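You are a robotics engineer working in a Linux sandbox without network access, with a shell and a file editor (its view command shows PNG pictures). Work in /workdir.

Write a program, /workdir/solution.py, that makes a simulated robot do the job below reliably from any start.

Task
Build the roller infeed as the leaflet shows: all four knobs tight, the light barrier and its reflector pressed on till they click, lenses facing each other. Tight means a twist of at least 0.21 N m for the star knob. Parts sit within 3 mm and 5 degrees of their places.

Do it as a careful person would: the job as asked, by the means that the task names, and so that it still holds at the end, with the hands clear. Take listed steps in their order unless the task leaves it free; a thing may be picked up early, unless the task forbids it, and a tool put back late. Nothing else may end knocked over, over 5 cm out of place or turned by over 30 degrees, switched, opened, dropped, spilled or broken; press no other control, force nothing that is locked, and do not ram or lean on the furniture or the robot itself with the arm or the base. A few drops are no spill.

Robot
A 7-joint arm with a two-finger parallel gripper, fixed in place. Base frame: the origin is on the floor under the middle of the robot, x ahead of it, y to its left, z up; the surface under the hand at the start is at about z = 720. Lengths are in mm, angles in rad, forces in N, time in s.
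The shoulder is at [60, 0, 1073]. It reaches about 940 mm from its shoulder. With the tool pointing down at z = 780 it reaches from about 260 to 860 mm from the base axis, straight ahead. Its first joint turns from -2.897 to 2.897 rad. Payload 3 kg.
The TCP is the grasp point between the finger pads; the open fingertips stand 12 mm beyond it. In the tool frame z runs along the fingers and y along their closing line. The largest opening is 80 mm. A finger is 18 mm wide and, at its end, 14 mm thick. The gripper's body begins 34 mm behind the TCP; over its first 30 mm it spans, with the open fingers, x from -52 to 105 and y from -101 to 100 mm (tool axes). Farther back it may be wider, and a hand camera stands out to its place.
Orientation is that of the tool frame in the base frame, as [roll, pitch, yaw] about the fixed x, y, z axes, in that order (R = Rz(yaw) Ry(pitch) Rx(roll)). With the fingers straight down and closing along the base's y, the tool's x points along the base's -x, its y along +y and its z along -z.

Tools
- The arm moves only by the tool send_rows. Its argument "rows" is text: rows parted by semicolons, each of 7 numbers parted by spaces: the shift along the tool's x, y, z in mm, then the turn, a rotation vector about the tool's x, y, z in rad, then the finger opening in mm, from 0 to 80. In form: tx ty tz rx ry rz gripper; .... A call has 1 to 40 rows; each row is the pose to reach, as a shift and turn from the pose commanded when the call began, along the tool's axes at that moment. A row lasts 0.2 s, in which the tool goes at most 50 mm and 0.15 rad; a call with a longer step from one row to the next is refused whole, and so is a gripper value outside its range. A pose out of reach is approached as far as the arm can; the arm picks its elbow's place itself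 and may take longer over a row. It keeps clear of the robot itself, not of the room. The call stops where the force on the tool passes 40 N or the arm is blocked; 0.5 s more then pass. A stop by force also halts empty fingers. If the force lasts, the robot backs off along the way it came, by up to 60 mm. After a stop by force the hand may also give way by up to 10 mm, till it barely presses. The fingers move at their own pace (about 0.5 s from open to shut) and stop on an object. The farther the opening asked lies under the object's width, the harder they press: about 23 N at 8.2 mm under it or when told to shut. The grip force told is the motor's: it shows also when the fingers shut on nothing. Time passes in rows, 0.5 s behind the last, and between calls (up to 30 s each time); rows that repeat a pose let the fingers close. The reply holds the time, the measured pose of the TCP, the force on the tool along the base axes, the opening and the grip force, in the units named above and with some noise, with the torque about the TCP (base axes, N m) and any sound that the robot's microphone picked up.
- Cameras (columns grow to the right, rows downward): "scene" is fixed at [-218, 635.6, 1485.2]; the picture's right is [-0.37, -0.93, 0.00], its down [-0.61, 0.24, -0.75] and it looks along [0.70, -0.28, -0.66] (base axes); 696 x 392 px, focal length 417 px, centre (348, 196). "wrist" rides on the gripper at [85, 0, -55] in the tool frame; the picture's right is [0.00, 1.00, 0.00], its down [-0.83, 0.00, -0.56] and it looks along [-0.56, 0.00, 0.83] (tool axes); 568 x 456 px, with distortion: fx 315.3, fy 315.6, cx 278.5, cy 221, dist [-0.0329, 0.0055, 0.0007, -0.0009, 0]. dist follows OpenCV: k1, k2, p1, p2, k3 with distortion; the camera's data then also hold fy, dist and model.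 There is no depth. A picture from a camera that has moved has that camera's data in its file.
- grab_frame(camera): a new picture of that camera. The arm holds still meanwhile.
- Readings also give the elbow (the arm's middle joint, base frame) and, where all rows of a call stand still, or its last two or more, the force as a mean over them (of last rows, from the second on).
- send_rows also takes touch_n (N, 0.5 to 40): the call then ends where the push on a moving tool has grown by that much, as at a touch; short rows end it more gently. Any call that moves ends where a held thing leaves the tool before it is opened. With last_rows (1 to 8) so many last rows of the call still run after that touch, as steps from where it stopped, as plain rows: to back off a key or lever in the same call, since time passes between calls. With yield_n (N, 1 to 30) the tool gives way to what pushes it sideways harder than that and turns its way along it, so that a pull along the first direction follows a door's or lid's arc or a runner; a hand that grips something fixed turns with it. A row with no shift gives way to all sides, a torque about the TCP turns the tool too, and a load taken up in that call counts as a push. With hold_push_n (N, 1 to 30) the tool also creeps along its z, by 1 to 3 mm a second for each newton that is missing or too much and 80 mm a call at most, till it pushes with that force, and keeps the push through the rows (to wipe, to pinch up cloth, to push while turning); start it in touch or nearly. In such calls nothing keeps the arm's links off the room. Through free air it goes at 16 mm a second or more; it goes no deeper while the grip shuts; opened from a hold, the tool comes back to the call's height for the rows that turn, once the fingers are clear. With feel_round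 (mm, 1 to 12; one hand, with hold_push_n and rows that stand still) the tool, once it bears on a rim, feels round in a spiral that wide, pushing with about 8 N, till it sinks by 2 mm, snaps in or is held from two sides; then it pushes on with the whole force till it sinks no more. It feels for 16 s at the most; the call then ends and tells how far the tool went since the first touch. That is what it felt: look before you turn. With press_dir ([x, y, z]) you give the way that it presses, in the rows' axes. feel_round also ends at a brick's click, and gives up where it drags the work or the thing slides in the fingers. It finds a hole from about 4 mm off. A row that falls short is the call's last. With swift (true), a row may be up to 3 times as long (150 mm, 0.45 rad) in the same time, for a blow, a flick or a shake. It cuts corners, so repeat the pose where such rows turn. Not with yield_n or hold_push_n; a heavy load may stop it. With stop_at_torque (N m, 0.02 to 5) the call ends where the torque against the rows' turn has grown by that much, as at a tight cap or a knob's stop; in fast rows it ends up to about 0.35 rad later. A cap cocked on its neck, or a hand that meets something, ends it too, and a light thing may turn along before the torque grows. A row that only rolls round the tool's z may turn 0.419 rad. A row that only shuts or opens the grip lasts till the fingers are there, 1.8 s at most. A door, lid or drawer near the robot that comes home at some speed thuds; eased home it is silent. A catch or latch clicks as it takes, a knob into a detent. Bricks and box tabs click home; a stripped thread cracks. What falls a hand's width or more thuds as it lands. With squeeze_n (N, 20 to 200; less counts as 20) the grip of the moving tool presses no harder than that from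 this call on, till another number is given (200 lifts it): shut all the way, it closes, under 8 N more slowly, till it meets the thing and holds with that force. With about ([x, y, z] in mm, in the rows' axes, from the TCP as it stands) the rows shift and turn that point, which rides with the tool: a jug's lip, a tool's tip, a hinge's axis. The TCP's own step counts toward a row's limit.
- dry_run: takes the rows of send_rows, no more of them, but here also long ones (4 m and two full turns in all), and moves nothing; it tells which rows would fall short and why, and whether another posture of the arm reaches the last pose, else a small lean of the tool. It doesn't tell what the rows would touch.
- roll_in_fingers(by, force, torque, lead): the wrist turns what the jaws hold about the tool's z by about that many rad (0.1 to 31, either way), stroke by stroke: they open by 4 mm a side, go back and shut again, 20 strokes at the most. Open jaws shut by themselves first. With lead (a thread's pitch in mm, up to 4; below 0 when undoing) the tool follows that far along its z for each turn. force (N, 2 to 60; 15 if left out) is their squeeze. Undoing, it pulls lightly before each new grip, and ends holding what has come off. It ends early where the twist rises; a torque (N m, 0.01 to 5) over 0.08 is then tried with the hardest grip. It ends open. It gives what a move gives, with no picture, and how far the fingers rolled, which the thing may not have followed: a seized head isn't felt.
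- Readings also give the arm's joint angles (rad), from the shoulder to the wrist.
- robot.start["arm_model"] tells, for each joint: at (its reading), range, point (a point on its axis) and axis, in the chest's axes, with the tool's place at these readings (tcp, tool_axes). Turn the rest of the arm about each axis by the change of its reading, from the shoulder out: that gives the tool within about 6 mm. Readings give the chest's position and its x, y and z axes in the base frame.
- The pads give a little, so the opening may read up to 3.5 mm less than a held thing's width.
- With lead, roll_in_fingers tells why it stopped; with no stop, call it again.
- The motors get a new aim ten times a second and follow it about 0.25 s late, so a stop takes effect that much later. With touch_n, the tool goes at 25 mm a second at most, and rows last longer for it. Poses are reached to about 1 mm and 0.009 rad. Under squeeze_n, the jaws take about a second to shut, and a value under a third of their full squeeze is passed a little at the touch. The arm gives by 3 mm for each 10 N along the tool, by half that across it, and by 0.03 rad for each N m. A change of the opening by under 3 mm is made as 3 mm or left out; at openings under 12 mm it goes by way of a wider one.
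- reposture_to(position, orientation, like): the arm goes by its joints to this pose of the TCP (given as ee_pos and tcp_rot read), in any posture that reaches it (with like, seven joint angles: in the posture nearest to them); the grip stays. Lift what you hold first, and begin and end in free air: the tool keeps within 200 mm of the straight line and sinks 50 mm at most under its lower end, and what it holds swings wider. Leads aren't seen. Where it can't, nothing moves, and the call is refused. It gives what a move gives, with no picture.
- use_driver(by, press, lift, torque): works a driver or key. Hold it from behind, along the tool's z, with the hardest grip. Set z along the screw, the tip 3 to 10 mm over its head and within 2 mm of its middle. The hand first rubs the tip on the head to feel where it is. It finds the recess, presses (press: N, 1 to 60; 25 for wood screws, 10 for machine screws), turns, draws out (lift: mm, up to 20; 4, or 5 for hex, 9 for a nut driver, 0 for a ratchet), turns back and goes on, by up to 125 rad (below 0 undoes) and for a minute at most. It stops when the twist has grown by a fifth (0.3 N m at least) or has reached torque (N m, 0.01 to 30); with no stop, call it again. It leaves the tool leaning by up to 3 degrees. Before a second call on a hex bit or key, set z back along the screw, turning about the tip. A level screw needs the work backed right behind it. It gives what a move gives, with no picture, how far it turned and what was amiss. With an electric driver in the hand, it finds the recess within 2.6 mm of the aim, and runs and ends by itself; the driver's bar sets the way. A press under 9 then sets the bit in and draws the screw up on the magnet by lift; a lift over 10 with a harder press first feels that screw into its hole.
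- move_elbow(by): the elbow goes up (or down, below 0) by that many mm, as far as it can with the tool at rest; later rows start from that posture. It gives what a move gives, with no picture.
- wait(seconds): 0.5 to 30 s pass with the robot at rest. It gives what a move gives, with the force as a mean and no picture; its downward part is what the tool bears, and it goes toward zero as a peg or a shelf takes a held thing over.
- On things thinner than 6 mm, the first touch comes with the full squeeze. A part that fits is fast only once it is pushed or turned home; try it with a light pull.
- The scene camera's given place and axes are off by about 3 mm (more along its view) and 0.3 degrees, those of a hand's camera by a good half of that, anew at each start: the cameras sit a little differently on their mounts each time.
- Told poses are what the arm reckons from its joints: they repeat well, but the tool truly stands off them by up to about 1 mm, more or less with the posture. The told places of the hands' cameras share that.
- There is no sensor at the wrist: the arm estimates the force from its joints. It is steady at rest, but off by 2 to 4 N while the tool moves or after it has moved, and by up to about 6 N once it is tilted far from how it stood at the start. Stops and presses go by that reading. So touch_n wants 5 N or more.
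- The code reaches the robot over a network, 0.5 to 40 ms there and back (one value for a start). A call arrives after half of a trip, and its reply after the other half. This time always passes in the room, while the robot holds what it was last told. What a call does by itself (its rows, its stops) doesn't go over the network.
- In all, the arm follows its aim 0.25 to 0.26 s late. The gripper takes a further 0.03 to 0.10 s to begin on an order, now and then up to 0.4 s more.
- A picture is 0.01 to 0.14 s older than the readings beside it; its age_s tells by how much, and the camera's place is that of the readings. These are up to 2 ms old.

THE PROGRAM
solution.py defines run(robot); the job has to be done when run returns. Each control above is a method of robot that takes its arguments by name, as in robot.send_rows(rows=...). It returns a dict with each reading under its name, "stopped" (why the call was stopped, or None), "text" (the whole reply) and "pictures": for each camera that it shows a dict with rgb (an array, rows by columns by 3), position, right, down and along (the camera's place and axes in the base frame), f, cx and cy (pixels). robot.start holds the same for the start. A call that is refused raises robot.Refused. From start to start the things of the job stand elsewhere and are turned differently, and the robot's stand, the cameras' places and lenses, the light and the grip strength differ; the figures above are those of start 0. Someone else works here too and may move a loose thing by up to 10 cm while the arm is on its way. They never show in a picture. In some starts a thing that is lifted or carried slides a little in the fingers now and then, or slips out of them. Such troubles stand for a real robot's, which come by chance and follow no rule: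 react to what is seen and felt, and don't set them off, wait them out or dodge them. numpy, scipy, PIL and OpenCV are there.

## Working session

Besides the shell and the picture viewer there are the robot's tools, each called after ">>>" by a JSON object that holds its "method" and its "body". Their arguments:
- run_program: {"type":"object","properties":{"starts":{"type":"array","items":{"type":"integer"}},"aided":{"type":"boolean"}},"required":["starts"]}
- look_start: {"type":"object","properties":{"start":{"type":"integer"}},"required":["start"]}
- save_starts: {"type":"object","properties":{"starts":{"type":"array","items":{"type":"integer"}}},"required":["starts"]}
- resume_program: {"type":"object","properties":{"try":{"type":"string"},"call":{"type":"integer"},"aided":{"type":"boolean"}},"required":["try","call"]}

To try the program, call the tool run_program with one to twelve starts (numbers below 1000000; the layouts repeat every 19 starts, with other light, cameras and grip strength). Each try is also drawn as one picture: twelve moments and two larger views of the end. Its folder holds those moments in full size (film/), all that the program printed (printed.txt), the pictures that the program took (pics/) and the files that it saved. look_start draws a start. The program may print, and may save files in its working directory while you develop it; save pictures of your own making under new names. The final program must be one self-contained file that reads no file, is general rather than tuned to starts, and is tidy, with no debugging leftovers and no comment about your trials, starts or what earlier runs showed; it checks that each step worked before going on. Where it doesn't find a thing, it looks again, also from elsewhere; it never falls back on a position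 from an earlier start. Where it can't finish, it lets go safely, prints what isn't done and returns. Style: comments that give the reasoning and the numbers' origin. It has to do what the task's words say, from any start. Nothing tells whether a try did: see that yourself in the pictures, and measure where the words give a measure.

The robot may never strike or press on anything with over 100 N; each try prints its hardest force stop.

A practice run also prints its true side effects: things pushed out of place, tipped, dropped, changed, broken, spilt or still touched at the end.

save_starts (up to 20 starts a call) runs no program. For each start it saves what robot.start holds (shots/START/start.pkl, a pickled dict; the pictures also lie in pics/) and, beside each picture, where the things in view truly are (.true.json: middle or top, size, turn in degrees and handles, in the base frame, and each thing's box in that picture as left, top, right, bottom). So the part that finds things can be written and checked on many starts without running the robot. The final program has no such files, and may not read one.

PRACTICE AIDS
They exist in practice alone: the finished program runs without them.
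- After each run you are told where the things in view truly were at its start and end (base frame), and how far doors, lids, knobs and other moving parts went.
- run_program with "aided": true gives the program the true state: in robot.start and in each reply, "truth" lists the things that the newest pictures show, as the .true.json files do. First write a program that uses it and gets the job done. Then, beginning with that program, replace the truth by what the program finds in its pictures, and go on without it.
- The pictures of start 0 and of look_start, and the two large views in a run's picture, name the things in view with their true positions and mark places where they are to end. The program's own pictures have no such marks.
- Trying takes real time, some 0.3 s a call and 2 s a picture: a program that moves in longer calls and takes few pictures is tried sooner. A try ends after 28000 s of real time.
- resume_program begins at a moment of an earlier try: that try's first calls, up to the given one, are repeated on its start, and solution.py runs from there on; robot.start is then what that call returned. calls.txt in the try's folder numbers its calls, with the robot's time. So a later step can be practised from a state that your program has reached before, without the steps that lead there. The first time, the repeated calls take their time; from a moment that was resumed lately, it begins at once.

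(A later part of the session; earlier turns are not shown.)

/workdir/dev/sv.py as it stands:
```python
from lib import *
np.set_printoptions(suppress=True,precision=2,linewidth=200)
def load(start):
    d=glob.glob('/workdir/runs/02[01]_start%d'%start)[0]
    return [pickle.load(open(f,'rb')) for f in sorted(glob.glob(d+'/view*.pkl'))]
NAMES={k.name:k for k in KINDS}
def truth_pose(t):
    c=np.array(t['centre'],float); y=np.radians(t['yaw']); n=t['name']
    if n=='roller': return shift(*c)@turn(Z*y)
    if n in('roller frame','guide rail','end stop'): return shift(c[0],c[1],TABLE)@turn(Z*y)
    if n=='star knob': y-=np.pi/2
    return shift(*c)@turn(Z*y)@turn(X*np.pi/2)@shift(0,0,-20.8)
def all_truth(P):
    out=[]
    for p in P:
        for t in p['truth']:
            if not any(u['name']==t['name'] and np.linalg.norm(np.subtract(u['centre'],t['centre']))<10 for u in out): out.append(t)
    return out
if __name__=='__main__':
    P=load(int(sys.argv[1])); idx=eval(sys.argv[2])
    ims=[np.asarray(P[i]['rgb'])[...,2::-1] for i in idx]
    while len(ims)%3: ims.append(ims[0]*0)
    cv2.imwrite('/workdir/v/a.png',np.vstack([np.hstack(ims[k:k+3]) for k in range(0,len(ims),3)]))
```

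```bash
cd /workdir && cat src/38_relief.py src/40_arm.py src/45_plan.py
```

```text
# ---------------------------------------------------------------------------
# What stands in the way: heights over the bench, on a grid in the base frame.
# ---------------------------------------------------------------------------

CELL = 2.0
GRID_CORNER, GRID_SIZE = np.array([-500.0, -1100.0]), (800, 1100)  # covers all that the arm reaches
GRID = GRID_CORNER + CELL * np.indices(GRID_SIZE, np.float32).transpose(1, 2, 0)
# The leaflets are tents of card. Stereo shows them leaning back by 31 degrees, 262 mm high.
LEAFLET_SLOPE, TALLEST = np.tan(np.radians(59)), 280.0


def cells(points):
    index = np.rint((points[..., :2] - GRID_CORNER) / CELL).astype(int).clip(0, np.array(GRID_SIZE) - 1)
    return index[..., 0], index[..., 1]


def grown(grid, by):
    size = 2 * int(round(by / CELL)) + 1
    form = cv2.MORPH_ELLIPSE if size < 30 else cv2.MORPH_RECT  # wide ellipses are slow
    return cv2.dilate(grid, cv2.getStructuringElement(form, (size, size)))


def stereo(left, right, known):
    """Points on whatever has texture and isn't known, from two views side by side."""
    width, height = left.size
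    focal, base = left.focal[0], right.eye - left.eye
    down = unit(np.cross(left.pose[:3, 2], base))
    u, v = np.meshgrid(np.arange(width), np.arange(height))
    rays = np.dstack([(u - width / 2) / focal, (v - height / 2) / focal, np.ones(u.shape)]) @ np.array(
        [unit(base), down, np.cross(unit(base), down)])
    greys, usable = [], []
    for view in (left, right):
        pixels = view.project(view.eye + 100 * rays)
        greys.append(sample(cv2.GaussianBlur(view.tones[..., 0], (0, 0), 0.7), pixels).astype(np.uint8))
        usable.append(view.within(pixels) & (sample(cv2.erode(view.clear(known), np.ones((11, 11))), pixels) > 0))
    matcher = cv2.StereoSGBM_create(0, 64, 7, P1=200, P2=1600, disp12MaxDiff=1, uniquenessRatio=15,
                                    speckleWindowSize=150, speckleRange=1, mode=cv2.STEREO_SGBM_MODE_HH)
    padded = [cv2.copyMakeBorder(grey, 0, 0, 64, 0, cv2.BORDER_REPLICATE) for grey in greys]
    disparity = matcher.compute(*padded)[:, 64:] / 16
    textured = np.abs(cv2.Sobel(greys[0], cv2.CV_32F, 1, 0)) / 8 > 3  # grey levels a pixel: over the grain
    good = (disparity > 5) & textured & usable[0] & usable[1][v, (u - disparity).astype(int).clip(0, width - 1)]
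    return left.eye + rays[good] * (focal * np.linalg.norm(base) / disparity[good])[:, None]


def bench_behind(views, points, known=(), inset=1):
    """For each point, in how many views the bench's colour, or a known thing, shows there."""
    count = np.zeros(len(points), int)
    for view in views:
        mask = (np.uint8(view.shade("bench") > 0.5) | view.outline(*known)) & view.clear()
        pixels = view.project(points)
        inside = view.within(pixels)
        if inside.any():
            count[inside] += sample(cv2.erode(mask, np.ones((2 * inset + 1,) * 2)), pixels[inside]) > 0
    return count


def leaflet_heights(points, bare):
    """Heights of the leaflets, of which stereo gives only the print.

    Each is the best vote for a foot line. It runs on till the bench shows bare, and what lies
    behind its ridge counts as just as high.
    """
    heights = np.zeros(GRID_SIZE, np.float32)
    points = points[(points[:, 2] > TABLE + 60) & (points[:, 2] < TABLE + TALLEST)][::3]
    while len(points) > 100:
        back = (points[:, 2] - TABLE) / LEAFLET_SLOPE
        votes = []
        for angle in np.radians(np.arange(360)):
            way = np.array([np.cos(angle), np.sin(angle)])
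            counts, edges = np.histogram(points[:, :2] @ way - back, 400, (0, 1600))
            counts = np.convolve(counts, [1, 2, 1], "same") / 2
            votes.append((counts.max(), edges[counts.argmax()] + 2, way))
        count, foot, way = max(votes, key=lambda vote: vote[0])
        if count < 100:
            break
        along = np.array([-way[1], way[0]])
        off, at = np.abs(points[:, :2] @ way - back - foot), points[:, :2] @ along
        line = np.median(at[off < 6]) + np.arange(-450, 451, CELL)
        open_bench = bare[cells(line[:, None] * along + (foot + 25) * way)]
        low = line[(line < line[225]) & open_bench].max(initial=line[0])
        high = line[(line > line[225]) & open_bench].min(initial=line[-1])
        ramp = ((GRID @ way - foot) * LEAFLET_SLOPE).clip(0, TALLEST)
        if high - low > 100 and points[off < 6, 2].std() > 25:  # not a sliver, nor a low heap
            heights = np.maximum(heights, ramp * (np.abs(GRID @ along - (low + high) / 2) < (high - low) / 2))
        points = points[(off > 25) | (np.abs(at - (low + high) / 2) > (high - low) / 2 + 25) & (off > 6)]
    return heights.astype(np.float32)


def clutter_heights(points):
    """Heights of the other things. A true surface gives several points in each 10 mm cube."""
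    points = points[(points[:, 2] > TABLE + 20) & (points[:, 2] < TABLE + TALLEST)]
    _, cube, count = np.unique(points // 10, axis=0, return_inverse=True, return_counts=True)
    points = points[count[cube] >= 6]
    heights = np.zeros(GRID_SIZE, np.float32)
    np.maximum.at(heights, cells(points), points[:, 2] - TABLE)
    return heights


# ---------------------------------------------------------------------------
# The hand and the arm.
# ---------------------------------------------------------------------------

@functools.cache
def fingers(gap, margin=0):
    """Both fingers in the tool's axes, fattened by a margin. They flare toward the body."""
    inner, outer, half = gap / 2 - margin / 2, gap / 2 + 14 + margin, 9.5 + margin
    side = np.array([(inner, 12.5), (outer, 12.5), (outer, -8), (outer + 12, -25), (outer + 12, -40),
                     (inner + 8, -40), (inner + 8, -22), (inner, -11)])
    return Shape("black", Prism(side, -half, half, "x"), Prism(side * [-1, 1], -half, half, "x"))


# The body, its plug, the camera on its bracket, and the arm's last link. The outer sizes are the
# task's; the rest is measured from the hand's outline in the scene camera.
BODY = Shape("metal", box(-22, 22, -101, 101, -60, -34), box(-32, 32, -101, 101, -100, -50),
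             box(-52, -22, -17, 17, -84, -48),
             Prism([(-84, 20), (-64, 20), (-64, 75), (-52, 97), (-72, 109), (-88, 90)], -26, 26, "y"),
             Prism(circle(55, facets=12), -260, -100))
LINK_RADIUS = 60.0  # of the wrist and the forearm
# Headings are counted from the radial direction. The last joint is at mid-range at this one.
MID_HEADING = 0.785


def down(heading, lean=0.0):
    """The tool pointing down with its camera behind it, then leaned toward the heading."""
    return turn(Z * heading) @ turn(-Y * lean) @ pose(axes=np.diag([-1.0, 1, -1]))


def radial(point):
    return bearing(np.asarray(point)[:3] - SHOULDER)


def polar(T):
    """A tool pose as radius, bearing, height, tilt (two) and heading.

    Straight lines in these numbers go round the robot, and never through the last joint's stop.
    """
    way = radial(T[:3, 3])
    local = turn(-Z * way) @ pose(axes=T[:3, :3])
    tilt = unit(np.cross(-Z, local[:3, 2])) * angle_between(-Z, local[:3, 2])
    heading = wrap(bearing(-(turn(-tilt) @ local)[:3, 0]) - MID_HEADING) + MID_HEADING
    return np.array([np.linalg.norm((T[:3, 3] - SHOULDER)[:2]), way, T[2, 3], *tilt[:2], heading])


def from_polar(numbers):
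    radius, way, height, tilt_x, tilt_y, heading = numbers
    return (shift(*SHOULDER[:2], height) @ turn(Z * way) @ shift(radius) @ turn([tilt_x, tilt_y, 0])
            @ down(heading))


def sweep(start, goal, mm, rad):
    """Poses from start to goal, both included, about so far apart."""
    a, b = polar(start), polar(goal)
    step = b - a
    length = np.linalg.norm([step[0], step[1] * max(a[0], b[0]), step[2]])
    count = int(max(length / mm, (np.linalg.norm(step[3:]) + abs(step[1])) / rad)) + 1
    return [from_polar(numbers) for numbers in np.linspace(a, b, count + 1)]


def divided(poses, mm, rad):
    """The way through these poses in even rows of at most that length, without the first pose."""
    steps = [six_of(inverse(a) @ b) for a, b in zip(poses, poses[1:])]
    ends = np.cumsum([0, *(max(np.linalg.norm(s[:3]) / mm, np.linalg.norm(s[3:]) / rad, 1e-6) for s in steps)])
    rows = []
    for at in spaced(0, ends[-1], 1)[1:]:
        k = min(np.searchsorted(ends, at), len(steps)) - 1
        rows.append(poses[k] @ nudge(steps[k] * (at - ends[k]) / (ends[k + 1] - ends[k])))
    return rows


class Linkage:
    """The arm's joints, to tell beforehand where a way leads them."""

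    def __init__(self, start):
        model = start["arm_model"]
        chest = pose(start["chest position"], np.transpose(start["chest axes"]))
        self.points, self.axes = apply(chest, model["point"]), unit(model["axis"]) @ chest[:3, :3].T
        self.at, self.range = np.array(model["at"]), np.array(model["range"])
        self.range[3, 0] = 0.47  # the elbow is stretched here, as its links are cranked
        self.tool = chest @ pose(model["tcp"], Rotation.from_matrix(np.transpose(model["tool_axes"])).as_matrix())

    def place(self, joints):
        """The tool's pose, and a point on each joint's axis and its direction."""
        T, lines = np.eye(4), []
        turns = Rotation.from_rotvec(self.axes * (joints - self.at)[:, None]).as_matrix()
        for turned, point, axis in zip(turns, self.points, self.axes):
            lines.append((apply(T, point), T[:3, :3] @ axis))
            T = T @ pose(point - turned @ point, turned)
        return T @ self.tool, *map(np.array, zip(*lines))

    def track(self, joints, poses, margin):
        """The joints at the last pose, or None if one comes within the margin of its limit.

        Like the robot, it takes the least change of the joints for each step.
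        """
        for goal in [*poses, poses[-1], poses[-1]]:
            tool, points, axes = self.place(joints)
            J = np.c_[np.cross(axes, tool[:3, 3] - points) / 1000, axes].T
            miss = np.r_[(goal[:3, 3] - tool[:3, 3]) / 1000, turn_of(goal @ inverse(tool))]
            joints = joints + J.T @ np.linalg.solve(J @ J.T + 1e-5 * np.eye(6), miss)
            if (joints < self.range[:, 0] + margin).any() or (joints > self.range[:, 1] - margin).any():
                return None
        return joints if np.linalg.norm(miss) < 0.002 else None

    def posture(self, tool):
        """The joints for this pose with the elbow up, or None if the arm can't keep it with ease."""
        joints = np.array([radial(tool[:3, 3]), 0.4, 0, 1.9, 0, HALF - 2.3, -polar(tool)[5]])
        return self.track(joints, sweep(self.place(joints)[0], tool, 60, 0.2), 0.15)

    def wrist(self, joints):
        """Middles of balls that cover the wrist, with its bulge to the left, and the forearm."""
        _, points, axes = self.place(joints)
        return np.r_[[points[5] + 65 * axes[5]], np.linspace(points[5], points[3], 6)]


class Arm:
    """Moves the robot through poses, and keeps its last readings."""

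    def __init__(self, robot):
        self.robot, self.linkage = robot, Linkage(robot.start)
        self.note(robot.start)
        self.aim, self.opening = self.tool, 80.0
        self.camera = inverse(self.tool) @ told_pose(robot.start["pictures"]["wrist"])

    def note(self, reply):
        self.reply, self.gap, self.joints = reply, reply["finger_gap"], np.array(reply["joint angles"])
        self.tool = pose(reply["ee_pos"], Rotation.from_euler("xyz", reply["tcp_rot"]).as_matrix())

    def do(self, control, **arguments):
        """A control after which the robot aims at where it stands. Returns the reply's text."""
        self.note(control(**arguments))
        self.aim = self.tool
        return self.reply["text"]

    def follow(self, poses, **options):
        """One row for each pose. Returns whether a touch or twist that was asked for ended them."""
        for first in range(0, len(poses), 40):
            batch = poses[first:first + 40]
            rows = ";".join(" ".join(f"{n:.4f}" for n in (*six_of(inverse(self.aim) @ T), self.opening))
                            for T in batch)
            text = self.do(self.robot.send_rows, rows=rows, **options)
            stopped = self.reply["stopped"] or ""
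            if "left the tool" in stopped:
                raise Setback("the part slipped out of the fingers")
            if "asked" in stopped:
                return True
            if "hold_push_n" not in options:
                if stopped or "out of reach" in text:
                    raise Setback(stopped or "out of reach")
                self.aim = batch[-1]
        return False

    def line(self, goal, mm=20, **options):
        """Straight to a pose. The last row is repeated, as the arm follows late."""
        return self.follow([*divided([self.aim, goal], mm, 0.13), goal], **options)

    def set_jaws(self, opening, **options):
        self.opening = opening
        self.follow([self.aim] * 3, **options)

    def reaches(self, poses):
        return self.linkage.track(self.joints, poses, 0.04) is not None

    def raise_elbow(self):
        self.do(self.robot.move_elbow, by=200)

    def straighten(self):
        """Undoes the elbow's drift to one side, since the plans count on it being up."""
        joints = self.linkage.posture(self.aim)
        if joints is not None and np.abs(joints - self.joints).max() > 0.3:
            self.do(self.robot.reposture_to, position=self.aim[:3, 3].tolist(), like=joints.tolist(),
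                    orientation=Rotation.from_matrix(self.aim[:3, :3]).as_euler("xyz").tolist())


# ---------------------------------------------------------------------------
# Planning: where the hand has room, how to hold a part, and where to set it down for a new hold.
# ---------------------------------------------------------------------------

class Relief:
    """The heights of the fixed things and of some (shape, pose), and the room that they leave."""

    def __init__(self, fixed, things, linkage, margin):
        self.linkage, self.margin, self.tight = linkage, margin, fixed.copy()
        for shape, T in things:
            points = apply(T, shape.skin(1.4))
            np.maximum.at(self.tight, cells(points), points[:, 2] - TABLE)
        self.roomy, self.wide = grown(self.tight, margin), grown(self.tight, LINK_RADIUS)

    @staticmethod
    def room(heights, points):
        return (points[:, 2] - TABLE - heights[cells(points)]).min()

    def body_room(self, tool):
        """The room under the hand beyond the margin. Its rounded edges give it 3 mm more than BODY."""
        return self.room(self.roomy, apply(tool, BODY.skin(10))) + 3 - self.margin

    def finger_room(self, tool, gap, margin):
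        return self.room(self.tight, apply(tool, fingers(round(gap), margin).skin(3)))

    def admits(self, tool):
        """Whether the arm reaches this pose, with room for all but the fingers."""
        joints = self.linkage.posture(tool) if self.body_room(tool) > 0 else None
        return joints is not None and self.room(self.wide, self.linkage.wrist(joints)) > LINK_RADIUS

    def way(self, start, goal, gap, load):
        """Poses from start to goal, raised over what lies between. `load` is held: points in the tool's axes."""
        points = np.vstack([BODY.skin(10), fingers(round(gap), 2).skin(6), load])
        poses = sweep(start, goal, 10, 0.06)
        need = np.array([15 - self.room(self.roomy, apply(T, points)) for T in poses]).clip(0)
        apart = np.abs(np.subtract.outer(*[np.arange(len(poses))] * 2))
        lift = (need - 8 * (apart - 3).clip(0)).max(1)  # ramps, level for 3 steps since rows cut corners
        return [start, *(shift(z=up) @ T for up, T in zip(lift, poses)), goal]


# The tool's pose in the part's axes: as it comes to take the part, and once the jaws are shut.
Hold = collections.namedtuple("Hold", "coming pose width cost")
# One carry: the openings to take the part and to let it go, its pose then, and whether that is its seat.
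Move = collections.namedtuple("Move", "hold take goal leave seated")
HOVER = 35.0  # the hand comes and goes along its z for this far
# How much wider than the part the jaws open, and the margin asked for round the fingers then.
# The last is for the rollers, whose gaps are barely wider than a finger.
SLACKS = ((16, 2), (10, 0), (6, -3))
MARGINS = (8, 4, 0)  # round the hand's body; the narrow ones serve only where nothing else does
MOST_LEAN = 1.1  # beyond it the hand's plug comes down on the bench


@functools.cache
def holds_of(kind):
    """Every pinch, from both sides, at every 15 degrees about its closing line, and at every depth."""
    holds = []
    for pinch, side, step, slant in itertools.product(kind.pinches, (1, -1), range(24), kind.slants):
        y, z = side * pinch.across, X if abs(pinch.across[2]) > 0.9 else -Z
        T, leaned = pose(pinch.point, np.c_[np.cross(y, z), y, z]), turn(Y * step * HALF / 12)
        holds += [Hold(*(U @ leaned @ shift(z=-short) for U in (T @ turn(X * slant), T)),
                       pinch.width, pinch.cost + short / 8) for short in pinch.shorts]
    return holds


@functools.cache
def clears_part(kind, index):
    """Whether the open hand keeps off the part that it is to hold."""
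    hold = holds_of(kind)[index]
    points = apply(inverse(hold.pose), kind.shape.skin(6))
    return min(BODY.distance(points).min() - 3, fingers(round(hold.width) + 5).distance(points).min()) > 0


def awkwardness(tools, widths, most_lean):
    """A cost for each pose of the tool; infinite where it leans too far or the bench is in the way.

    Slanted fingers may start nearer to the bench, as the lower one rises while it shuts.
    """
    up, height = tools[:, 2, :3], tools[:, 2, 3] - TABLE
    lean, slant = np.arccos(-up[:, 2].clip(-1, 1)), np.abs(up[:, 1])
    tips = height + 12.5 * up[:, 2] - 9 * np.abs(up[:, 0]) - (widths / 2 + 15) * slant
    body = height + (up @ BODY.corners.T).min(1)
    fine = (lean < most_lean) & (slant < 0.5) & (tips > 2.4 - 8 * slant) & (body > 6)
    return np.where(fine, 1.5 * lean + 3 * slant, np.inf)


def twists(tools):
    """About how far the last joint stands from mid-range at each pose of the tool."""
    out = tools[:, :2, 3] - SHOULDER[:2]
    return wrap(np.arctan2(tools[:, 1, 1], tools[:, 0, 1]) - np.arctan2(out[:, 1], out[:, 0]) - QUARTER - MID_HEADING)


class Planner:
    """Finds the next carry that brings one part nearer to its seat."""

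    def __init__(self, kind, relief, spots, seat):
        self.kind, self.relief, self.spots = kind, relief, spots
        self.seats = [seat @ twin for twin in kind.twins]

    def opening(self, tool, width):
        """The widest opening with which the hand can come to this pose round a part, or None."""
        back = tool @ shift(z=-HOVER)
        for slack, margin in SLACKS:
            gap = min(width + slack, 80)
            if min(self.relief.finger_room(U, gap, margin) for U in (tool, back)) > 0.5:
                return gap if self.relief.body_room(back) > 0 and self.relief.admits(tool) else None
        return None

    def options(self, T, goals, seating, held):
        """(hold, opening, goal) for the holds that can take the part at T, the cheapest first."""
        holds = [held] if held else holds_of(self.kind)
        comings, poses, widths, costs = map(np.array, zip(*holds))
        most_lean = self.kind.lean if seating else MOST_LEAN
        costs = costs / 2 + [awkwardness(goal @ poses, widths, most_lean) for goal in goals]
        if not held:
            costs += awkwardness(T @ comings, widths, MOST_LEAN) + 0.05 * np.abs(twists(T @ comings))
        if seating:
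            costs += [0.1 * np.abs(twists(goal @ poses) - twists(T @ poses)) for goal in goals]

        @functools.cache
        def take(index):
            gap = self.opening(T @ comings[index], holds[index].width)
            return gap if gap and clears_part(self.kind, index) else None

        for flat in np.argsort(costs, axis=None, kind="stable")[:np.isfinite(costs).sum()]:
            k, index = divmod(flat, len(holds))
            if held or take(index):
                yield holds[index], None if held else take(index), goals[k]

    def stopovers(self, T, rest, hold):
        """Poses on free spots in which the part rests that way: the nearest and least turned first."""
        yaw = bearing((T @ hold.pose)[:3, 1]) - bearing((rest @ hold.pose)[:3, 1])
        near = self.spots[np.argsort(np.linalg.norm(self.spots - T[:2, 3], axis=1))[:40]]
        for spot, swing in itertools.product(near, sorted(np.radians(np.arange(-150, 181, 30)), key=abs)):
            U = shift(*spot) @ turn(Z * (yaw + swing)) @ rest
            if not self.relief.roomy[cells(apply(U, self.kind.shape.skin(6)))].any():
                yield U

    def plan(self, T, stops, held=None):
        """The first carry of a way to the seat with so many stopovers, or None. The hand may have a hold already."""
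        if stops == 0:
            for hold, take, goal in self.options(T, self.seats, True, held):
                if leave := self.opening(goal @ hold.pose, hold.width):
                    return Move(hold, take, goal, leave, True)
            return None
        rests = {tuple((rest.pose @ twin)[2].round(2)): shift(z=TABLE) @ rest.pose @ twin
                 for rest in self.kind.rests if rest.stops < stops for twin in self.kind.twins}
        for hold, take, rest in itertools.islice(self.options(T, list(rests.values()), False, held), 8):
            free = ((U, self.opening(U @ hold.pose, hold.width)) for U in self.stopovers(T, rest, hold))
            for goal, leave in itertools.islice(((U, gap) for U, gap in free if gap), 24):
                if self.plan(goal, stops - 1):
                    return Move(hold, take, goal, leave, False)
        return None
```

```bash
cd /workdir && cat src/50_bench.py; cat dev/x_log.py; cat dev/rv.py; cat dev/mk.sh
```

```text
# ---------------------------------------------------------------------------
# The bench: what is known to be where, and the looks that find it out.
# ---------------------------------------------------------------------------

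class Part:
    """A part that isn't yet counted as mounted. `fast` once it is felt to be tight or clicked home."""

    def __init__(self, kind, T):
        self.kind, self.pose, self.fast = kind, kind.snapped(T)[0], False

    @property
    def middle(self):
        return apply(self.pose, self.kind.shape.middle)


class Bench:
    def __init__(self, robot):
        self.robot, self.arm, self.camera = robot, Arm(robot), Camera()
        self.frame = None
        self.loose, self.mounted = [], []  # parts; seats
        self.fixed = np.full(GRID_SIZE, TALLEST, np.float32)  # nothing is free before it is seen
        self.spots = None  # places 30 mm apart with bare bench all round

    def things(self, but=None):
        """(shape, pose) of all that is known, the frame first, but for one part."""
        if self.frame is None:
            return []
        return [(FRAME, self.frame), *((s.kind.shape, self.frame @ s.pose) for s in self.mounted),
                *((p.kind.shape, p.pose) for p in self.loose if p is not but)]

    def relief(self, but=None, margin=MARGINS[0]):
        return Relief(self.fixed, self.things(but), self.arm.linkage, margin)

    def travel(self, goal, part=None, hold=None):
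        """Goes to a pose over all that is in the way, perhaps carrying a part."""
        arm = self.arm
        load = np.zeros((0, 3)) if part is None else apply(inverse(hold.pose), part.kind.shape.skin(6))
        way = self.relief(part).way(arm.aim, goal, max(arm.gap, arm.opening), load)
        rows = [*divided(way, 20 if part else 40, 0.12), goal]
        if not arm.reaches(rows):
            arm.raise_elbow()
            if not arm.reaches(rows):
                raise Setback("the arm doesn't reach along that way")
        arm.follow(rows)

    def look(self):
        arm = self.arm
        picture = self.robot.grab_frame(camera="wrist")["pictures"]["wrist"]
        return View(picture, self.camera, arm.tool, [(fingers(round(arm.gap), 2), arm.tool)])

    def look_at(self, point, distance, pitch, heading=None):
        """A view of a point, as nearly as there is room from this distance, slant and heading."""
        arm, relief = self.arm, self.relief()
        heading = radial(point) if heading is None else heading
        changes = itertools.product(np.arange(-6, 6) * HALF / 6, (0, 0.2, -0.2, 0.4, -0.4, 0.6), (1, 1.25, 1.6, 2))
        for swing, tip, factor in sorted(changes, key=lambda c: abs(c[0]) + 2 * abs(c[1]) + 2 * c[2]):
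            axes = down(heading + swing, pitch + tip - angle_between(arm.camera[:3, 2], Z))
            camera = axes @ arm.camera
            tool = shift(*(point - factor * distance * camera[:3, 2] - camera[:3, 3])) @ axes
            if relief.finger_room(tool, 80, 2) > 20 and relief.body_room(tool) > 15 and relief.admits(tool):
                self.travel(tool)
                arm.straighten()
                if arm.opening < 80:
                    arm.set_jaws(80)
                return self.look()
        raise Setback("no room to look from")

    def find_frame(self):
        """Finds the frame roughly. The arm may hide it from the scene camera, so it steps aside."""
        for way in (None, 0.0, -1.2, 1.2, -0.6, 0.6):
            if way is not None:
                self.travel(from_polar([480, way, TABLE + 360, 0, 0, 0]))
            view = View(self.robot.grab_frame(camera="scene")["pictures"]["scene"], Camera())
            view.camera.learn_tint([view])
            if found := locate_frame([view], (shift(300, 0, TABLE), (1300, 1900, 56)), 7):
                self.frame = found.pose
                return
        raise Setback("the frame isn't to be seen")

    def facing(self):
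        """The frame's place on the bench, with y away from the robot."""
        T = level(self.frame)
        return T if T[:3, 1] @ (T[:3, 3] - SHOULDER) > 0 else T @ turn(HALF * Z)

    def survey(self):
        """Views of the bench round the frame: a far row, which shows the leaflets, and a near one."""
        T = self.facing()
        columns = np.linspace(-400, 400, 5) * (1 if apply(inverse(T), self.arm.tool[:3, 3])[0] < 0 else -1)
        for x, y, distance, pitch in [*((x, 150, 480, 0.55) for x in columns),
                                      *((x, -140, 410, 0.15) for x in columns[::-1])]:
            yield self.look_at(apply(T, [x, y, 0]), distance, pitch)

    def beside(self, view):
        """A second view for stereo. The step slants, as stereo is blind to lines along it and print runs level."""
        self.arm.line(shift(*view.told[:3, :3] @ [24, -20, 0]) @ self.arm.aim, 40)
        return self.look()

    def map_fixed(self, pairs):
        """Maps all that isn't a known thing, and where the bench is bare."""
        views, known = [left for left, _ in pairs], self.things()
        points = np.vstack([stereo(left, right, known) for left, right in pairs])
        points = points[points[:, 2] > TABLE + 15]
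        points = points[bench_behind(views, points, known, 3) == 0]
        floor = np.c_[GRID.reshape(-1, 2), np.full(GRID[..., 0].size, TABLE)]
        bare = (bench_behind(views, floor, known) > 1).reshape(GRID_SIZE)
        leaflets, clutter = leaflet_heights(points, bare), clutter_heights(points)
        self.fixed = np.where(grown(leaflets, 60) > 0, leaflets, clutter)
        self.spots = GRID[::15, ::15][grown(np.uint8(~bare), 26)[::15, ::15] == 0]

    def explore(self):
        """Finds the frame, calibrates the wrist camera on it, and finds the parts."""
        self.find_frame()
        pairs = [(view, self.beside(view)) for view in self.survey()]
        views = [left for left, _ in pairs]
        self.camera.learn_tint(views)
        found = locate_frame(views, (self.facing(), (700, 600, 55)), 5)
        if not found:
            raise Setback("the frame isn't where the scene camera showed it")
        self.frame = level(found.pose)
        self.map_fixed(pairs)
        middle = self.facing()[:3, 3]
        around = [self.look_at(middle, 260, 0.55, radial(middle) + swing) for swing in (-1.57, 0, 1.57, 3.0)]
        self.frame = calibrate(views, around, self.camera, self.frame)
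        self.find_missing(views, self.whole())
        self.map_fixed(pairs)

    def whole(self):
        """The region in which the kit is laid out, with 10 cm to spare."""
        return self.facing() @ shift(40, -30), (1150, 720, 72)

    def missing(self, kind):
        return kind.count - sum(thing.kind is kind for thing in [*self.loose, *self.mounted])

    def find_missing(self, views, region, anyhow=False):
        """Adds the missing parts that these views show. Returns whether all are known now."""
        for kind in filter(self.missing, KINDS):
            self.loose += [Part(kind, found.pose)
                           for found in locate(views, kind, region, self.things(), self.missing(kind), anyhow)]
        return not any(map(self.missing, KINDS))

    def confirm(self, part, views):
        """Refits a part to new views. Returns whether the last of them shows it there.

        One view tells depth poorly, so the part keeps its height and tilt unless others fit better.
        """
        shape, others = part.kind.shape, self.things(part)
        flat, free = (fit(views, shape, part.pose, spread, others=others)
                      for spread in ((8, 8, 0.02, 0.0003, 0.0003, 0.3), (8, 8, 3, 0.05, 0.05, 0.3)))
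        T = (free if free.share > flat.share + 0.06 else flat).pose
        if not credible(views[-1:], shape, agreement(views[-1:], shape, T, others), others):
            return False
        part.pose = T
        return True

    def frame_in(self, view, others=()):
        """The frame's pose as one close view shows it, which cancels the errors of arm and camera there."""
        others = [*self.things()[1:], *others]
        found = fit([view], FRAME, self.frame, (1, 1, 0.5, 0.002, 0.002, 0.005), rounds=FINE, others=others)
        if found.share < GOOD and found.tried > 40:
            raise Setback("the frame isn't where it was")
        return found.pose

    def review(self, views):
        """Refits the frame, and forgets the parts that these views ought to show but don't."""
        found = fit(views, FRAME, self.frame, (5, 5, 0.02, 0.0001, 0.0001, 0.02), rounds=WIDE, others=self.things()[1:])
        if found.tried > 150:
            if found.share < GOOD:
                found = locate_frame(views, (self.facing(), (700, 600, 55)), 5) or found
            self.frame = found.pose
        for part in list(self.loose):
            corners = apply(part.pose, part.kind.shape.corners)
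            showing = [view for view in views if view.within(view.project(corners), 10).all()
                       and view.hidden(corners, self.things(part)).mean() < 0.5]
            if showing and not self.confirm(part, showing):
                self.loose.remove(part)

    def search(self, point):
        """Brings what is known up to date round a place where something went wrong; if need be, everywhere."""
        if self.search_round(point):
            return
        views = list(self.survey())
        self.review(views)
        if not self.find_missing(views, self.whole()):
            self.search_round(self.frame[:3, 3])

    def search_round(self, point):
        point = np.r_[point[:2], TABLE]
        views = [self.look_at(point + 30 * Z, 280, 0.5, radial(point) + swing) for swing in (-1.2, 0.4, 2.0)]
        self.review(views)
        return (self.find_missing(views, (shift(*point), (480, 480, 72)))
                or self.find_missing(views, (shift(*point), (420, 420, 120)), anyhow=True))

    def read_marks(self, part, view):
        """Turns a sensor's pose so that its lens and socket are where they are seen."""
        kind, axes = part.kind, part.pose[:3, :3]
        doubts = [part.pose @ flip for flip in kind.alike]
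        heading = bearing(axes[:, 2] if abs(axes[2, 2]) < 0.7 else axes[:, 1])
        against = np.zeros(len(doubts))
        for swing in (0, HALF, QUARTER, -QUARTER, None):
            against += [not marks_agree(view, kind, T, self.things(part)) for T in doubts]
            least, second = np.sort(against)[:2]
            if second > 2 * least or swing is None and second > least:
                part.pose = doubts[against.argmin()]
                return
            if swing is not None:
                view = self.look_at(part.middle, 170, 0.7, heading + swing)
        raise Setback("its lens and socket can't be told")




# ---- development wrapper ----
import pickle, time, traceback
np.set_printoptions(suppress=True, precision=2, linewidth=220)
RESUME = None
class Proxy:
    def __init__(s, robot):
        s.r, s.n, s.f, s.t0, s.start, s.Refused, s.truth, s.metas = robot, 0, open('log.txt', 'w'), time.time(), robot.start, robot.Refused, None, []
        s.clock = 0
    def log(s, *a):
        print('%4d %4.0f %4.0f' % (s.n, time.time() - s.t0, s.clock), *a, file=s.f, flush=True)
    def __getattr__(s, name):
        def call(**k):
            o = getattr(s.r, name)(**k); s.n += 1; s.last = o; s.clock = o.get('clock', s.clock)
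            if o.get('truth'): s.truth = o['truth']
            if name != 'grab_frame':
                extra = o['text'].split(']]')[-1].replace('\n', ' ')[:170]
                rows = k.pop('rows', '')
                s.log('  .', name[:4], rows.count(';') + 1, {a: b for a, b in k.items() if a not in ('press_dir', 'like', 'position', 'orientation')} or '', o['ee_pos'], 'F', o['force'], 'Tz', o['ft_torque'][2], 'gap', o['finger_gap'], 'q3 %.2f' % o['joint angles'][2], extra)
            return o
        return call
def short(x):
    if isinstance(x, np.ndarray) and x.shape == (4, 4): return str(np.r_[x[:3, 3], turn_of(x)])
    if isinstance(x, Move): return 'Move(hold %s w%.0f take %s leave %s goal %s lean %.0f %s)' % (short(x.hold.pose), x.hold.width, x.take, x.leave, short(x.goal), np.degrees(angle_between((x.goal @ x.hold.pose)[:3, 2], -Z)), 'SEAT' if x.seated else 'stop')
    if isinstance(x, Part): return '%s@%s' % (x.kind.name, x.middle.round(1))
    if isinstance(x, Seat): return 'seat%d' % [s is x for s in SEATS].index(True)
    if isinstance(x, Fit): return 'Fit(%.2f/%d)' % x[1:]
    if isinstance(x, (tuple, list)): return '[' + ' '.join(map(short, x[:4])) + ']'
    if isinstance(x, (float, np.floating)): return '%.2f' % x
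    if isinstance(x, View): return 'v%d' % x.n
    return '' if callable(x) else str(x)[:60]
plain_run, plain_look = run, Bench.look
def run(robot):
    P = Proxy(robot); G = globals(); fits = []; jobs = []
    def look(self):
        v = plain_look(self); v.n = P.n; v.truth = P.last.get('truth')
        p = {k: x for k, x in P.last['pictures']['wrist'].items() if k != 'rgb'}; j = jobs[0]
        with open('views.pkl', 'ab') as f:
            pickle.dump(dict(p, n=P.n, tool=self.arm.tool, gap=self.arm.gap, truth=v.truth, mount=self.camera.mount, tint=self.camera.tint, frame=self.frame, mounted=len(self.mounted),
                loose=[(q.kind.name, q.pose) for q in self.loose], held=j.part and ([q is j.part for q in self.loose].index(True), j.hold.pose)), f)
        return v
    Bench.look = look
    def true_of(part):
        ts = [t for t in P.truth or [] if t['name'] == part.kind.name]
        if not ts: return ''
        t = min(ts, key=lambda t: np.linalg.norm(t['centre'] - part.middle))
        return 'truth off %s yaw %s tilt %s' % ((part.middle - t['centre']).round(1), t['yaw'], t['tilt'])
    plain_agreement = agreement
    def agree(*a, **k):
        f = plain_agreement(*a, **k); fits.append(f); return f
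    G['agreement'] = agree
    def spy(cls, name, after=None):
        plain = getattr(cls, name)
        def wrapped(self, *a, **k):
            n0 = len(fits); before = self.hold.pose if name == 'see_hold' else a[0].pose if name in ('confirm', 'read_marks') else None
            try: r = plain(self, *a, **k)
            except Exception as e:
                P.log(name, short(a), 'RAISED', repr(e), short(fits[n0:][-4:])); raise
            P.log(name, short(a), '->', short(r), short(fits[n0:][-4:]) if len(fits) > n0 else '', after(self, a, r, before) if after else ''); del fits[:]
            return r
        setattr(cls, name, wrapped)
    spy(Bench, 'confirm', lambda s, a, r, b: 'moved %s %s' % (six_of(inverse(b) @ a[0].pose), true_of(a[0])))
    spy(Bench, 'read_marks', lambda s, a, r, b: 'turned %s' % turn_of(inverse(b) @ a[0].pose))
    spy(Bench, 'frame_in', lambda s, a, r, b: 'd %s' % (six_of(inverse(s.frame) @ r) * [1, 1, 1, 1e3, 1e3, 1e3]))
    spy(Bench, 'find_missing', lambda s, a, r, b: 'missing %s; last %s' % ([k.name for k in KINDS if s.missing(k)], [(short(p), p.pose[2, :3].round(2), true_of(p)) for p in s.loose[-1:]]))
    spy(Bench, 'search'); spy(Bench, 'review', lambda s, a, r, b: len(s.loose)); spy(Bench, 'explore', lambda s, a, r, b: six_of(s.camera.mount))
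    spy(Job, 'see_hold', lambda s, a, r, b: 'slid %s %s' % (six_of(inverse(s.hold.pose) @ b), true_of(s.part)))
    spy(Job, 'plan'); spy(Job, 'lower', lambda s, a, r, b: 'off %s' % six_of(inverse(a[0]) @ s.arm.tool @ inverse(s.hold.pose)))
    spy(Job, 'feel_in'); spy(Job, 'lift'); spy(Job, 'start_thread'); spy(Job, 'free_turn', lambda s, a, r, b: len(r))
    spy(Job, 'see_star', lambda s, a, r, b: 'yaw %.0f %s' % (np.degrees(bearing(a[0].pose[:3, 0])) % 72, true_of(a[0])))
    plain_fill, plain_init = Job.fill, Job.__init__
    def init(self, r):
        plain_init(self, r); jobs.append(self)
    Job.__init__ = init
    def fill(self, seat):
        b = self.bench; P.log('=== FILL', short(seat), seat.kind.name)
        pickle.dump(dict(n=P.n, frame=b.frame, mount=b.camera.mount, tint=b.camera.tint, fixed=b.fixed.astype(np.float16), spots=b.spots, mounted=len(b.mounted), loose=[(p.kind.name, p.pose) for p in b.loose], opening=b.arm.opening, aim=b.arm.aim, camera=b.arm.camera, linkage=b.arm.linkage.__dict__), open('state%02d.pkl' % len(b.mounted), 'wb'))
        plain_fill(self, seat)
    Job.fill = fill
    if RESUME:
        S = pickle.load(open(RESUME, 'rb')); P.n = S['n']
        class A(Arm):
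            def __init__(a, r):
                a.robot, a.linkage = r, Linkage.__new__(Linkage); a.linkage.__dict__.update(S['linkage']); a.camera = S['camera']
                a.do(r.send_rows, rows='0 0 0 0 0 0 %s' % S['opening']); a.opening = S['opening']
        G['Arm'] = A
        def build(self):
            b = self.bench; b.frame, b.camera.mount, b.camera.tint, b.fixed, b.spots = S['frame'], S['mount'], S['tint'], S['fixed'].astype(np.float32), S['spots']
            b.mounted = SEATS[:S['mounted']]; b.loose = [Part({k.name: k for k in KINDS}[n], T) for n, T in S['loose']]
            if 'experiment' in G: return experiment(self, P)
            for seat in SEATS[S['mounted']:]: self.fill(seat)
        Job.build = build
    try: plain_run(P)
    except Exception: print(traceback.format_exc()[-900:])
    print('calls', P.n, 'real %.0f' % (time.time() - P.t0), 'sim %.0f' % P.clock)
from sv import *
import time
def views_of(run):
    d=glob.glob('/workdir/runs/%s*'%run)[0]; out={}
    with open(d+'/views.pkl','rb') as f:
        while True:
            try: p=pickle.load(f)
            except EOFError: break
            p['dir']=d; out[p['n']]=p
    for p,f in zip(list(out.values())[::-1],sorted(glob.glob(d+'/pics/*_wrist.png'),key=lambda f:-int(os.path.basename(f).split('_')[0]))): p['file']=f
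    return out
def view_of(p):
    if 'rgb' not in p: p['rgb']=cv2.imread(p['file'])[...,::-1]
    c=Camera(); c.mount,c.tint=p['mount'],p['tint']; v=View(p,c,p['tool'],[(fingers(round(p['gap']),2),p['tool'])]); v.n=p['n']; return v
def things_of(p):
    L=[(NAMES[n].shape,T) for n,T in p['loose']]
    if p['held']: L[p['held'][0]]=(L[p['held'][0]][0],p['tool']@inverse(p['held'][1]))
    return [(FRAME,p['frame'])]+[(s.kind.shape,p['frame']@s.pose) for s in SEATS[:p['mounted']]]+L
if __name__=='__main__':
    A=views_of(sys.argv[1]); ims=[]; sc=float(sys.argv[3]) if len(sys.argv)>3 else 1.5
    for n in eval(sys.argv[2]):
        n=min(k for k in A if k>=n); v=view_of(A[n]); th=things_of(A[n]); im=draw(v,th if len(sys.argv)<5 else [],sc,th); cv2.putText(im,str(n),(5,20),0,0.7,(0,0,255),2); ims.append(im)
    mont(ims,min(len(ims),int(2000/(568*sc))),'/workdir/v/a.png')
#!/bin/bash
cd /workdir; cat src/*.py "$@" > solution.py; python -m py_compile solution.py && wc -l solution.py
```

```bash
cd /workdir && cat src/60_job.py
```

```text
# ---------------------------------------------------------------------------
# The job.
# ---------------------------------------------------------------------------

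TRIES = 16  # for one seat. A part needs up to three carries, and each slip as many again
IN_PLACE = 2.5  # mm. A part that isn't home stands at least 9 mm proud
LOBE = HALF / 5  # the jaws fit a knob's star at every such turn
KNOB_GRIP = 42.0  # the TCP over a knob's seat: the fingertips then pass over the rail's flange
# Squeezed so, the jaws slide over the lobes at about 0.5 N m: twice the task's twist, and
# well under what the thread bears.
KNOB_SQUEEZE = 25


class Job:
    def __init__(self, robot):
        self.bench = Bench(robot)
        self.arm = self.bench.arm
        self.part = self.hold = None  # what the hand holds, and how
        self.misses = 0  # how often this hold failed at the seat
        self.focus = None  # where the work is going on

    def build(self):
        self.bench.explore()
        for seat in SEATS:
            self.fill(seat)

    def fill(self, seat):
        """Works on one seat till a picture shows its part in place, and it is fast where it should be."""
        bench, upset = self.bench, False
        for _ in range(TRIES):
            try:
                if upset:
                    self.recover()
                upset, part = False, self.occupant(seat)
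                if part and (part.fast or seat.kind in (ROLLER, STOP, RAIL)):
                    bench.loose.remove(part)
                    bench.mounted.append(seat)
                    return
                if part and seat.kind is KNOB:
                    self.screw(part, seat)
                else:
                    self.carry(seat)
            except (Setback, bench.robot.Refused) as why:
                print(f"{seat.kind.name}: {why}")
                upset = True
        raise Setback(f"no try with the {seat.kind.name} worked")

    def occupant(self, seat):
        """The part that sits in the seat, if any. A knob does once it stands on its stud."""
        T = self.bench.frame @ seat.pose
        for part in self.bench.loose:
            if part.kind is seat.kind and part is not self.part:
                off = inverse(T) @ part.pose
                if (np.hypot(*off[:2, 3]) < IN_PLACE and abs(off[2, 3]) < 9 and off[2, 2] > 0.99 if part.kind is KNOB
                        else part.kind.shape.apart(part.pose, T) < IN_PLACE):
                    return part
        return None

    def recover(self):
        """After a setback: keeps what the hand still holds, or else backs off and looks round."""
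        arm = self.arm
        if self.part and self.grips():
            return
        if self.part:
            self.bench.loose.remove(self.part)
            self.part, self.focus = None, arm.tool[:3, 3]
        elif arm.opening == 0:
            arm.set_jaws(arm.gap + 10)
        arm.line(arm.aim @ shift(z=-HOVER), 8, touch_n=15)
        self.bench.search(self.focus)

    def grips(self):
        """Whether the opening suits the held width; the pads give by up to 3.5 mm."""
        return max(1.2, self.hold.width - 4.5) < self.arm.gap < self.hold.width + 3

    # Choosing.

    def plan(self, parts, seat, least=0, spots=None):
        """(part, move) for the part that gets to the seat with the fewest stopovers, or None."""
        bench = self.bench
        spots = bench.spots if spots is None else spots
        for margin in MARGINS:
            planners = [Planner(seat.kind, bench.relief(part, margin), spots, bench.frame @ seat.pose)
                        for part in parts]
            for stops, (part, planner) in itertools.product(range(least, 4), zip(parts, planners)):
                if move := planner.plan(part.pose, stops, self.hold if part is self.part else None):
                    return part, move
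        return None

    def choose(self, seat):
        """The part to carry next, and the function that plans for it.

        A part that the seat's own part would wall in goes first, to a spot farther off. So does
        one that has fallen on the frame.
        """
        bench, place = self.bench, apply(self.bench.frame, seat.pose[:3, 3])
        far = bench.spots[np.linalg.norm(bench.spots - place[:2], axis=1) > 170]
        for part in bench.loose:
            if part.kind is not seat.kind and np.linalg.norm(part.middle - place) < 150:
                later = next(s for s in SEATS if s.kind is part.kind)
                bench.mounted.append(seat)
                walled_in = not self.plan([part], later)
                bench.mounted.pop()
                if walled_in and self.plan([part], later, 1, far):
                    return part, lambda: self.plan([part], later, 1, far)
        parts = sorted((p for p in bench.loose if p.kind is seat.kind), key=lambda p: np.linalg.norm(p.middle - place))
        fallen = [p for p in parts if (np.abs(apply(inverse(bench.frame), p.middle)[:2]) < (155, 90)).all()]
        self.focus = parts[0].middle if parts else place
        if not parts:
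            raise Setback("none is to be seen")
        part = (self.plan(fallen, seat) or self.plan(parts, seat) or parts)[0]
        return part, lambda: self.plan([part], seat)

    # Carrying.

    def carry(self, seat):
        """Takes a part one carry nearer to its seat."""
        if self.part is None:
            move = self.take(*self.choose(seat))
            if move is None:
                return
        else:
            self.part.pose = self.arm.tool @ inverse(self.hold.pose)
            own = seat if seat.kind is self.part.kind else next(s for s in SEATS if s.kind is self.part.kind)
            planned = self.plan([self.part], own, int(self.misses > 2 or own is not seat))
            if not planned:
                raise Setback("no place to set it down")
            move = planned[1]
        self.deliver(move, seat)

    def take(self, part, plan):
        """Looks at the part, plans, grips and lifts it. Returns the move, or None if the part holds fast."""
        bench, arm = self.bench, self.arm
        self.focus = part.middle
        planned = plan()
        heading = bearing((part.pose @ planned[1].hold.coming)[:3, 1]) - QUARTER if planned else None
        views = [bench.look_at(part.middle, 190, 0.55, heading)]
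        if not bench.confirm(part, views):
            raise Setback("it isn't where it was")
        if part.kind in (REFLECTOR, BARRIER):
            bench.read_marks(part, views[0])
        planned = plan()
        if not planned:
            raise Setback("the hand has no room to take it")
        move = planned[1]
        arm.opening = move.take
        bench.travel(part.pose @ move.hold.coming @ shift(z=-HOVER))
        if not bench.confirm(part, [*views, bench.look()]):
            raise Setback("it isn't where it was")
        tool = part.pose @ move.hold.coming
        if arm.follow([*divided([arm.aim, tool @ shift(z=8 - HOVER), tool], 5, 0.1), tool], touch_n=8):
            arm.line(tool, 3, touch_n=8)  # the force reading drifts, so one touch may be false
        off = six_of(inverse(tool) @ arm.tool)
        if off[2] < -3:
            raise Setback("the hand met something on its way down")
        arm.set_jaws(0, squeeze_n=200)
        # The pads have centred the part and turned it flat to themselves.
        self.part, self.misses = part, 0
        self.hold = move.hold._replace(pose=move.hold.pose @ nudge(off * [1, 0, 1, 0, 1, 0]))
        if not self.grips():
            self.part = None
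            raise Setback("the jaws didn't close on it as they should")
        return move if self.lift(20, move) else None

    def lift(self, by, move):
        """Lifts the held part with a light pull. If it holds fast, lets go and returns False."""
        arm, height = self.arm, self.arm.tool[2, 3]
        if arm.line(shift(z=by) @ arm.aim, 5, touch_n=12) and arm.tool[2, 3] < height + 6:
            self.part.fast = self.part.kind in (REFLECTOR, BARRIER)
            self.release(self.arm.gap + 8, shift(z=height - arm.tool[2, 3]) @ arm.tool @ inverse(self.hold.pose))
            return False
        return True

    def release(self, opening, T):
        """Lets go of the part at T, backs off and checks that it stays there."""
        part, arm = self.part, self.arm
        part.pose, self.part, self.focus = T, None, T[:3, 3]
        arm.set_jaws(opening)
        arm.line(arm.aim @ shift(z=-HOVER), 8)
        if not self.bench.confirm(part, [self.bench.look()]):
            raise Setback("it didn't stay as it was set down")

    def see_hold(self, view):
        """Refits the part in the fingers, where it can only slide and turn flat on the pads."""
        shape, tool = self.part.kind.shape, self.arm.tool
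        guesses = [np.eye(4), *(turn(Y * angle) @ shift(z=z) for angle in (0, 0.2, -0.2, 0.4, -0.4) for z in (0, 6))]
        fits = []
        for guess in guesses:
            fits.append(fit([view], shape, tool @ guess @ inverse(self.hold.pose), (2, 0.3, 2, 0.01, 0.1, 0.01),
                            pivot=tool, rounds=COARSE if fits else WIDE))
            if fits[-1].share > 0.8:
                break
        found = max(fits, key=lambda f: f.share)
        if found.share < GOOD:
            self.misses += 1
            raise Setback("how it sits in the fingers can't be told")
        self.part.pose = found.pose
        self.hold = self.hold._replace(pose=inverse(found.pose) @ tool)

    def line_up(self, move):
        """Brings the held part just over its goal. Returns the goal as the last picture shows it."""
        bench, arm, part = self.bench, self.arm, self.part
        rise, goal = part.kind.rise + 4 if move.seated else 8, move.goal
        most_lean = part.kind.lean if move.seated else MOST_LEAN + 0.05
        relief = bench.relief(part, 0)
        bench.travel(shift(z=rise + 12) @ goal @ self.hold.pose, part, self.hold)
        for _ in range(4):
            view = bench.look()
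            self.see_hold(view)
            if move.seated:
                goal = bench.frame_in(view) @ inverse(bench.frame) @ move.goal
            tool = goal @ self.hold.pose
            if angle_between(tool[:3, 2], -Z) > most_lean or not relief.admits(tool):
                raise Setback("it has turned in the fingers")
            off = part.kind.shape.apart(part.pose, shift(z=rise) @ goal)
            arm.line(shift(z=rise) @ tool, 8)
            if off < 2:
                break
        return goal

    def over(self, goal):
        """How far the held part stands over its goal."""
        return self.arm.tool[2, 3] - (goal @ self.hold.pose)[2, 3]

    def lower(self, goal, expected):
        """Lowers the held part till it touches, which should be about so far over its goal."""
        for _ in range(2):  # the force reading drifts, so one touch may be false
            self.arm.line(shift(z=-5) @ goal @ self.hold.pose, 2, touch_n=6)
            if self.over(goal) < expected + IN_PLACE:
                break

    def feel_in(self, force):
        """Feels round for the way in, and pushes the part down it. Returns whether it clicked."""
        arm = self.arm
        arm.follow([arm.aim] * 3, hold_push_n=force, feel_round=3, press_dir=(-arm.aim[2, :3]).tolist())
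        return "snap" in arm.reply["text"].partition("heard")[2]

    def deliver(self, move, seat):
        """Sets the held part down, or into its seat."""
        part, kind = self.part, self.part.kind
        if move.seated and kind is KNOB:
            headings = self.free_turn(part, seat)
            heading = bearing((move.goal @ self.hold.pose)[:3, 1]) - QUARTER
            move = move._replace(goal=move.goal @ turn(Z * (headings[0] - heading)))
        goal = self.line_up(move)
        if not move.seated:
            self.lower(goal, 1.5)
            home = self.over(goal) < 6
        elif kind is KNOB:
            self.lower(goal, 6.5)
            home = self.start_thread(goal, headings)
        elif kind in (REFLECTOR, BARRIER):
            self.lower(goal, 11)
            part.fast = home = self.feel_in(22) or self.feel_in(32)
        else:
            self.lower(goal, 0)
            if self.over(goal) > IN_PLACE:
                self.feel_in(10)
            home = self.over(goal) < IN_PLACE
        if home:
            T = self.arm.tool @ inverse(self.hold.pose)
            self.release(move.leave, T if move.seated and kind is KNOB else goal)
        elif self.lift(kind.rise, move):
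            self.misses += 1
            raise Setback("it didn't go home")

    # The knobs.

    def free_turn(self, knob, seat):
        """The longest clockwise run of headings, a quarter lobe apart, at which the hand has room on this knob."""
        place = apply(self.bench.frame @ seat.pose, KNOB_GRIP * Z)
        headings = radial(place) + MID_HEADING - LOBE / 4 * np.arange(-16, 17)
        for margin in MARGINS:
            relief = self.bench.relief(knob, margin)
            runs = itertools.groupby(headings, lambda heading: relief.admits(shift(*place) @ down(heading)))
            run = max((list(run) for free, run in runs if free), key=len, default=[])
            if len(run) > 8:
                return run[max(len(run) - 25, 0) // 2:][:25]
        raise Setback("the hand has no room to turn it")

    def twist(self, axis, angle, **options):
        """Turns the hand clockwise about an upright axis through a point."""
        arm = self.arm
        return arm.follow([turned_about(arm.aim, axis, -Z * a) for a in spaced(0, angle, 0.14)[1:]], **options)

    def start_thread(self, goal, headings):
        """Gives the knob its first turn on the stud. Returns whether the thread has caught."""
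        self.arm.set_jaws(0, squeeze_n=KNOB_SQUEEZE)
        self.twist(goal[:3, 3], headings[0] - headings[-1])
        return self.over(goal) < 9

    def see_star(self, knob, seat):
        """Refits a knob on its stud. Returns its height over its seat."""
        view, others, T = self.bench.look(), self.bench.things(knob), self.bench.frame @ seat.pose
        found = max((fit([view], KNOB.shape, T @ shift(z=z) @ turn(Z * k * 2 * LOBE / 3), (1, 1, 3, 0.01, 0.01, 0.3),
                         others=others) for z in (0, 5) for k in range(3)), key=lambda f: f.share)
        if not credible([view], KNOB.shape, found, others):
            raise Setback("it isn't on its stud")
        knob.pose = found.pose
        return found.pose[2, 3] - T[2, 3]

    def screw(self, knob, seat):
        """Runs the knob down its stud, stroke by stroke, till a firm stroke leaves the star behind."""
        bench, arm = self.bench, self.arm
        headings, opening = self.free_turn(knob, seat), 46
        stroke = (len(headings) - 5) // 4 * LOBE
        place = apply(bench.frame @ seat.pose, KNOB_GRIP * Z)
        self.focus = place

        def start():
            return shift(*place) @ down(headings[0] - (headings[0] - bearing(knob.pose[:3, 1])) % LOBE)

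        def turn_by(angle, **options):
            arm.follow([*divided(sweep(arm.aim, start(), 10, 0.1), 10, 0.14), start()])
            arm.set_jaws(0, squeeze_n=KNOB_SQUEEZE)
            stopped = self.twist(place, angle, **options)
            arm.set_jaws(opening)
            return stopped

        arm.opening = opening
        bench.travel(shift(z=25) @ start())
        height = self.see_star(knob, seat)
        arm.line(shift(z=25) @ start())
        if arm.line(start(), 5, touch_n=10):
            raise Setback("the hand met something on its way down")
        for _ in range(8):
            for _ in range(int((max(height, 0) + 1) * 2 * np.pi / stroke) + 1):  # the pitch is 1 mm
                if turn_by(stroke, stop_at_torque=0.35):
                    break
            self.see_star(knob, seat)
            before = knob.pose
            turn_by(0.7)
            height = self.see_star(knob, seat)
            followed = (0.28 - turn_of(inverse(before) @ knob.pose)[2]) % (2 * LOBE) - 0.28
            if followed < 0.5 and height < IN_PLACE:
                knob.fast = True
                arm.line(arm.aim @ shift(z=-HOVER), 8)
                return
        raise Setback("it doesn't get tight")

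    # Leaving.

    def leave(self):
        """Sets down what is still held, and takes the hand clear."""
        arm = self.arm
        if self.part and self.grips():
            arm.line(shift(z=TABLE - arm.aim[2, 3]) @ arm.aim, 5, touch_n=6)
        if arm.opening == 0:
            arm.set_jaws(min(arm.gap + 10, 80))
            arm.line(arm.aim @ shift(z=-HOVER), 8)
        self.bench.travel(from_polar([480, radial(arm.aim[:3, 3]), TABLE + 330, 0, 0, 0]))


def run(robot):
    job = Job(robot)
    for step in (job.build, job.leave):
        try:
            step()
        except (Setback, robot.Refused) as why:
            print(f"Stopped: {why}.")
    undone = [seat.kind.name for seat in SEATS[len(job.bench.mounted):]]
    print("Not mounted: " + ", ".join(undone) + "." if undone else "The roller infeed is built.")
```

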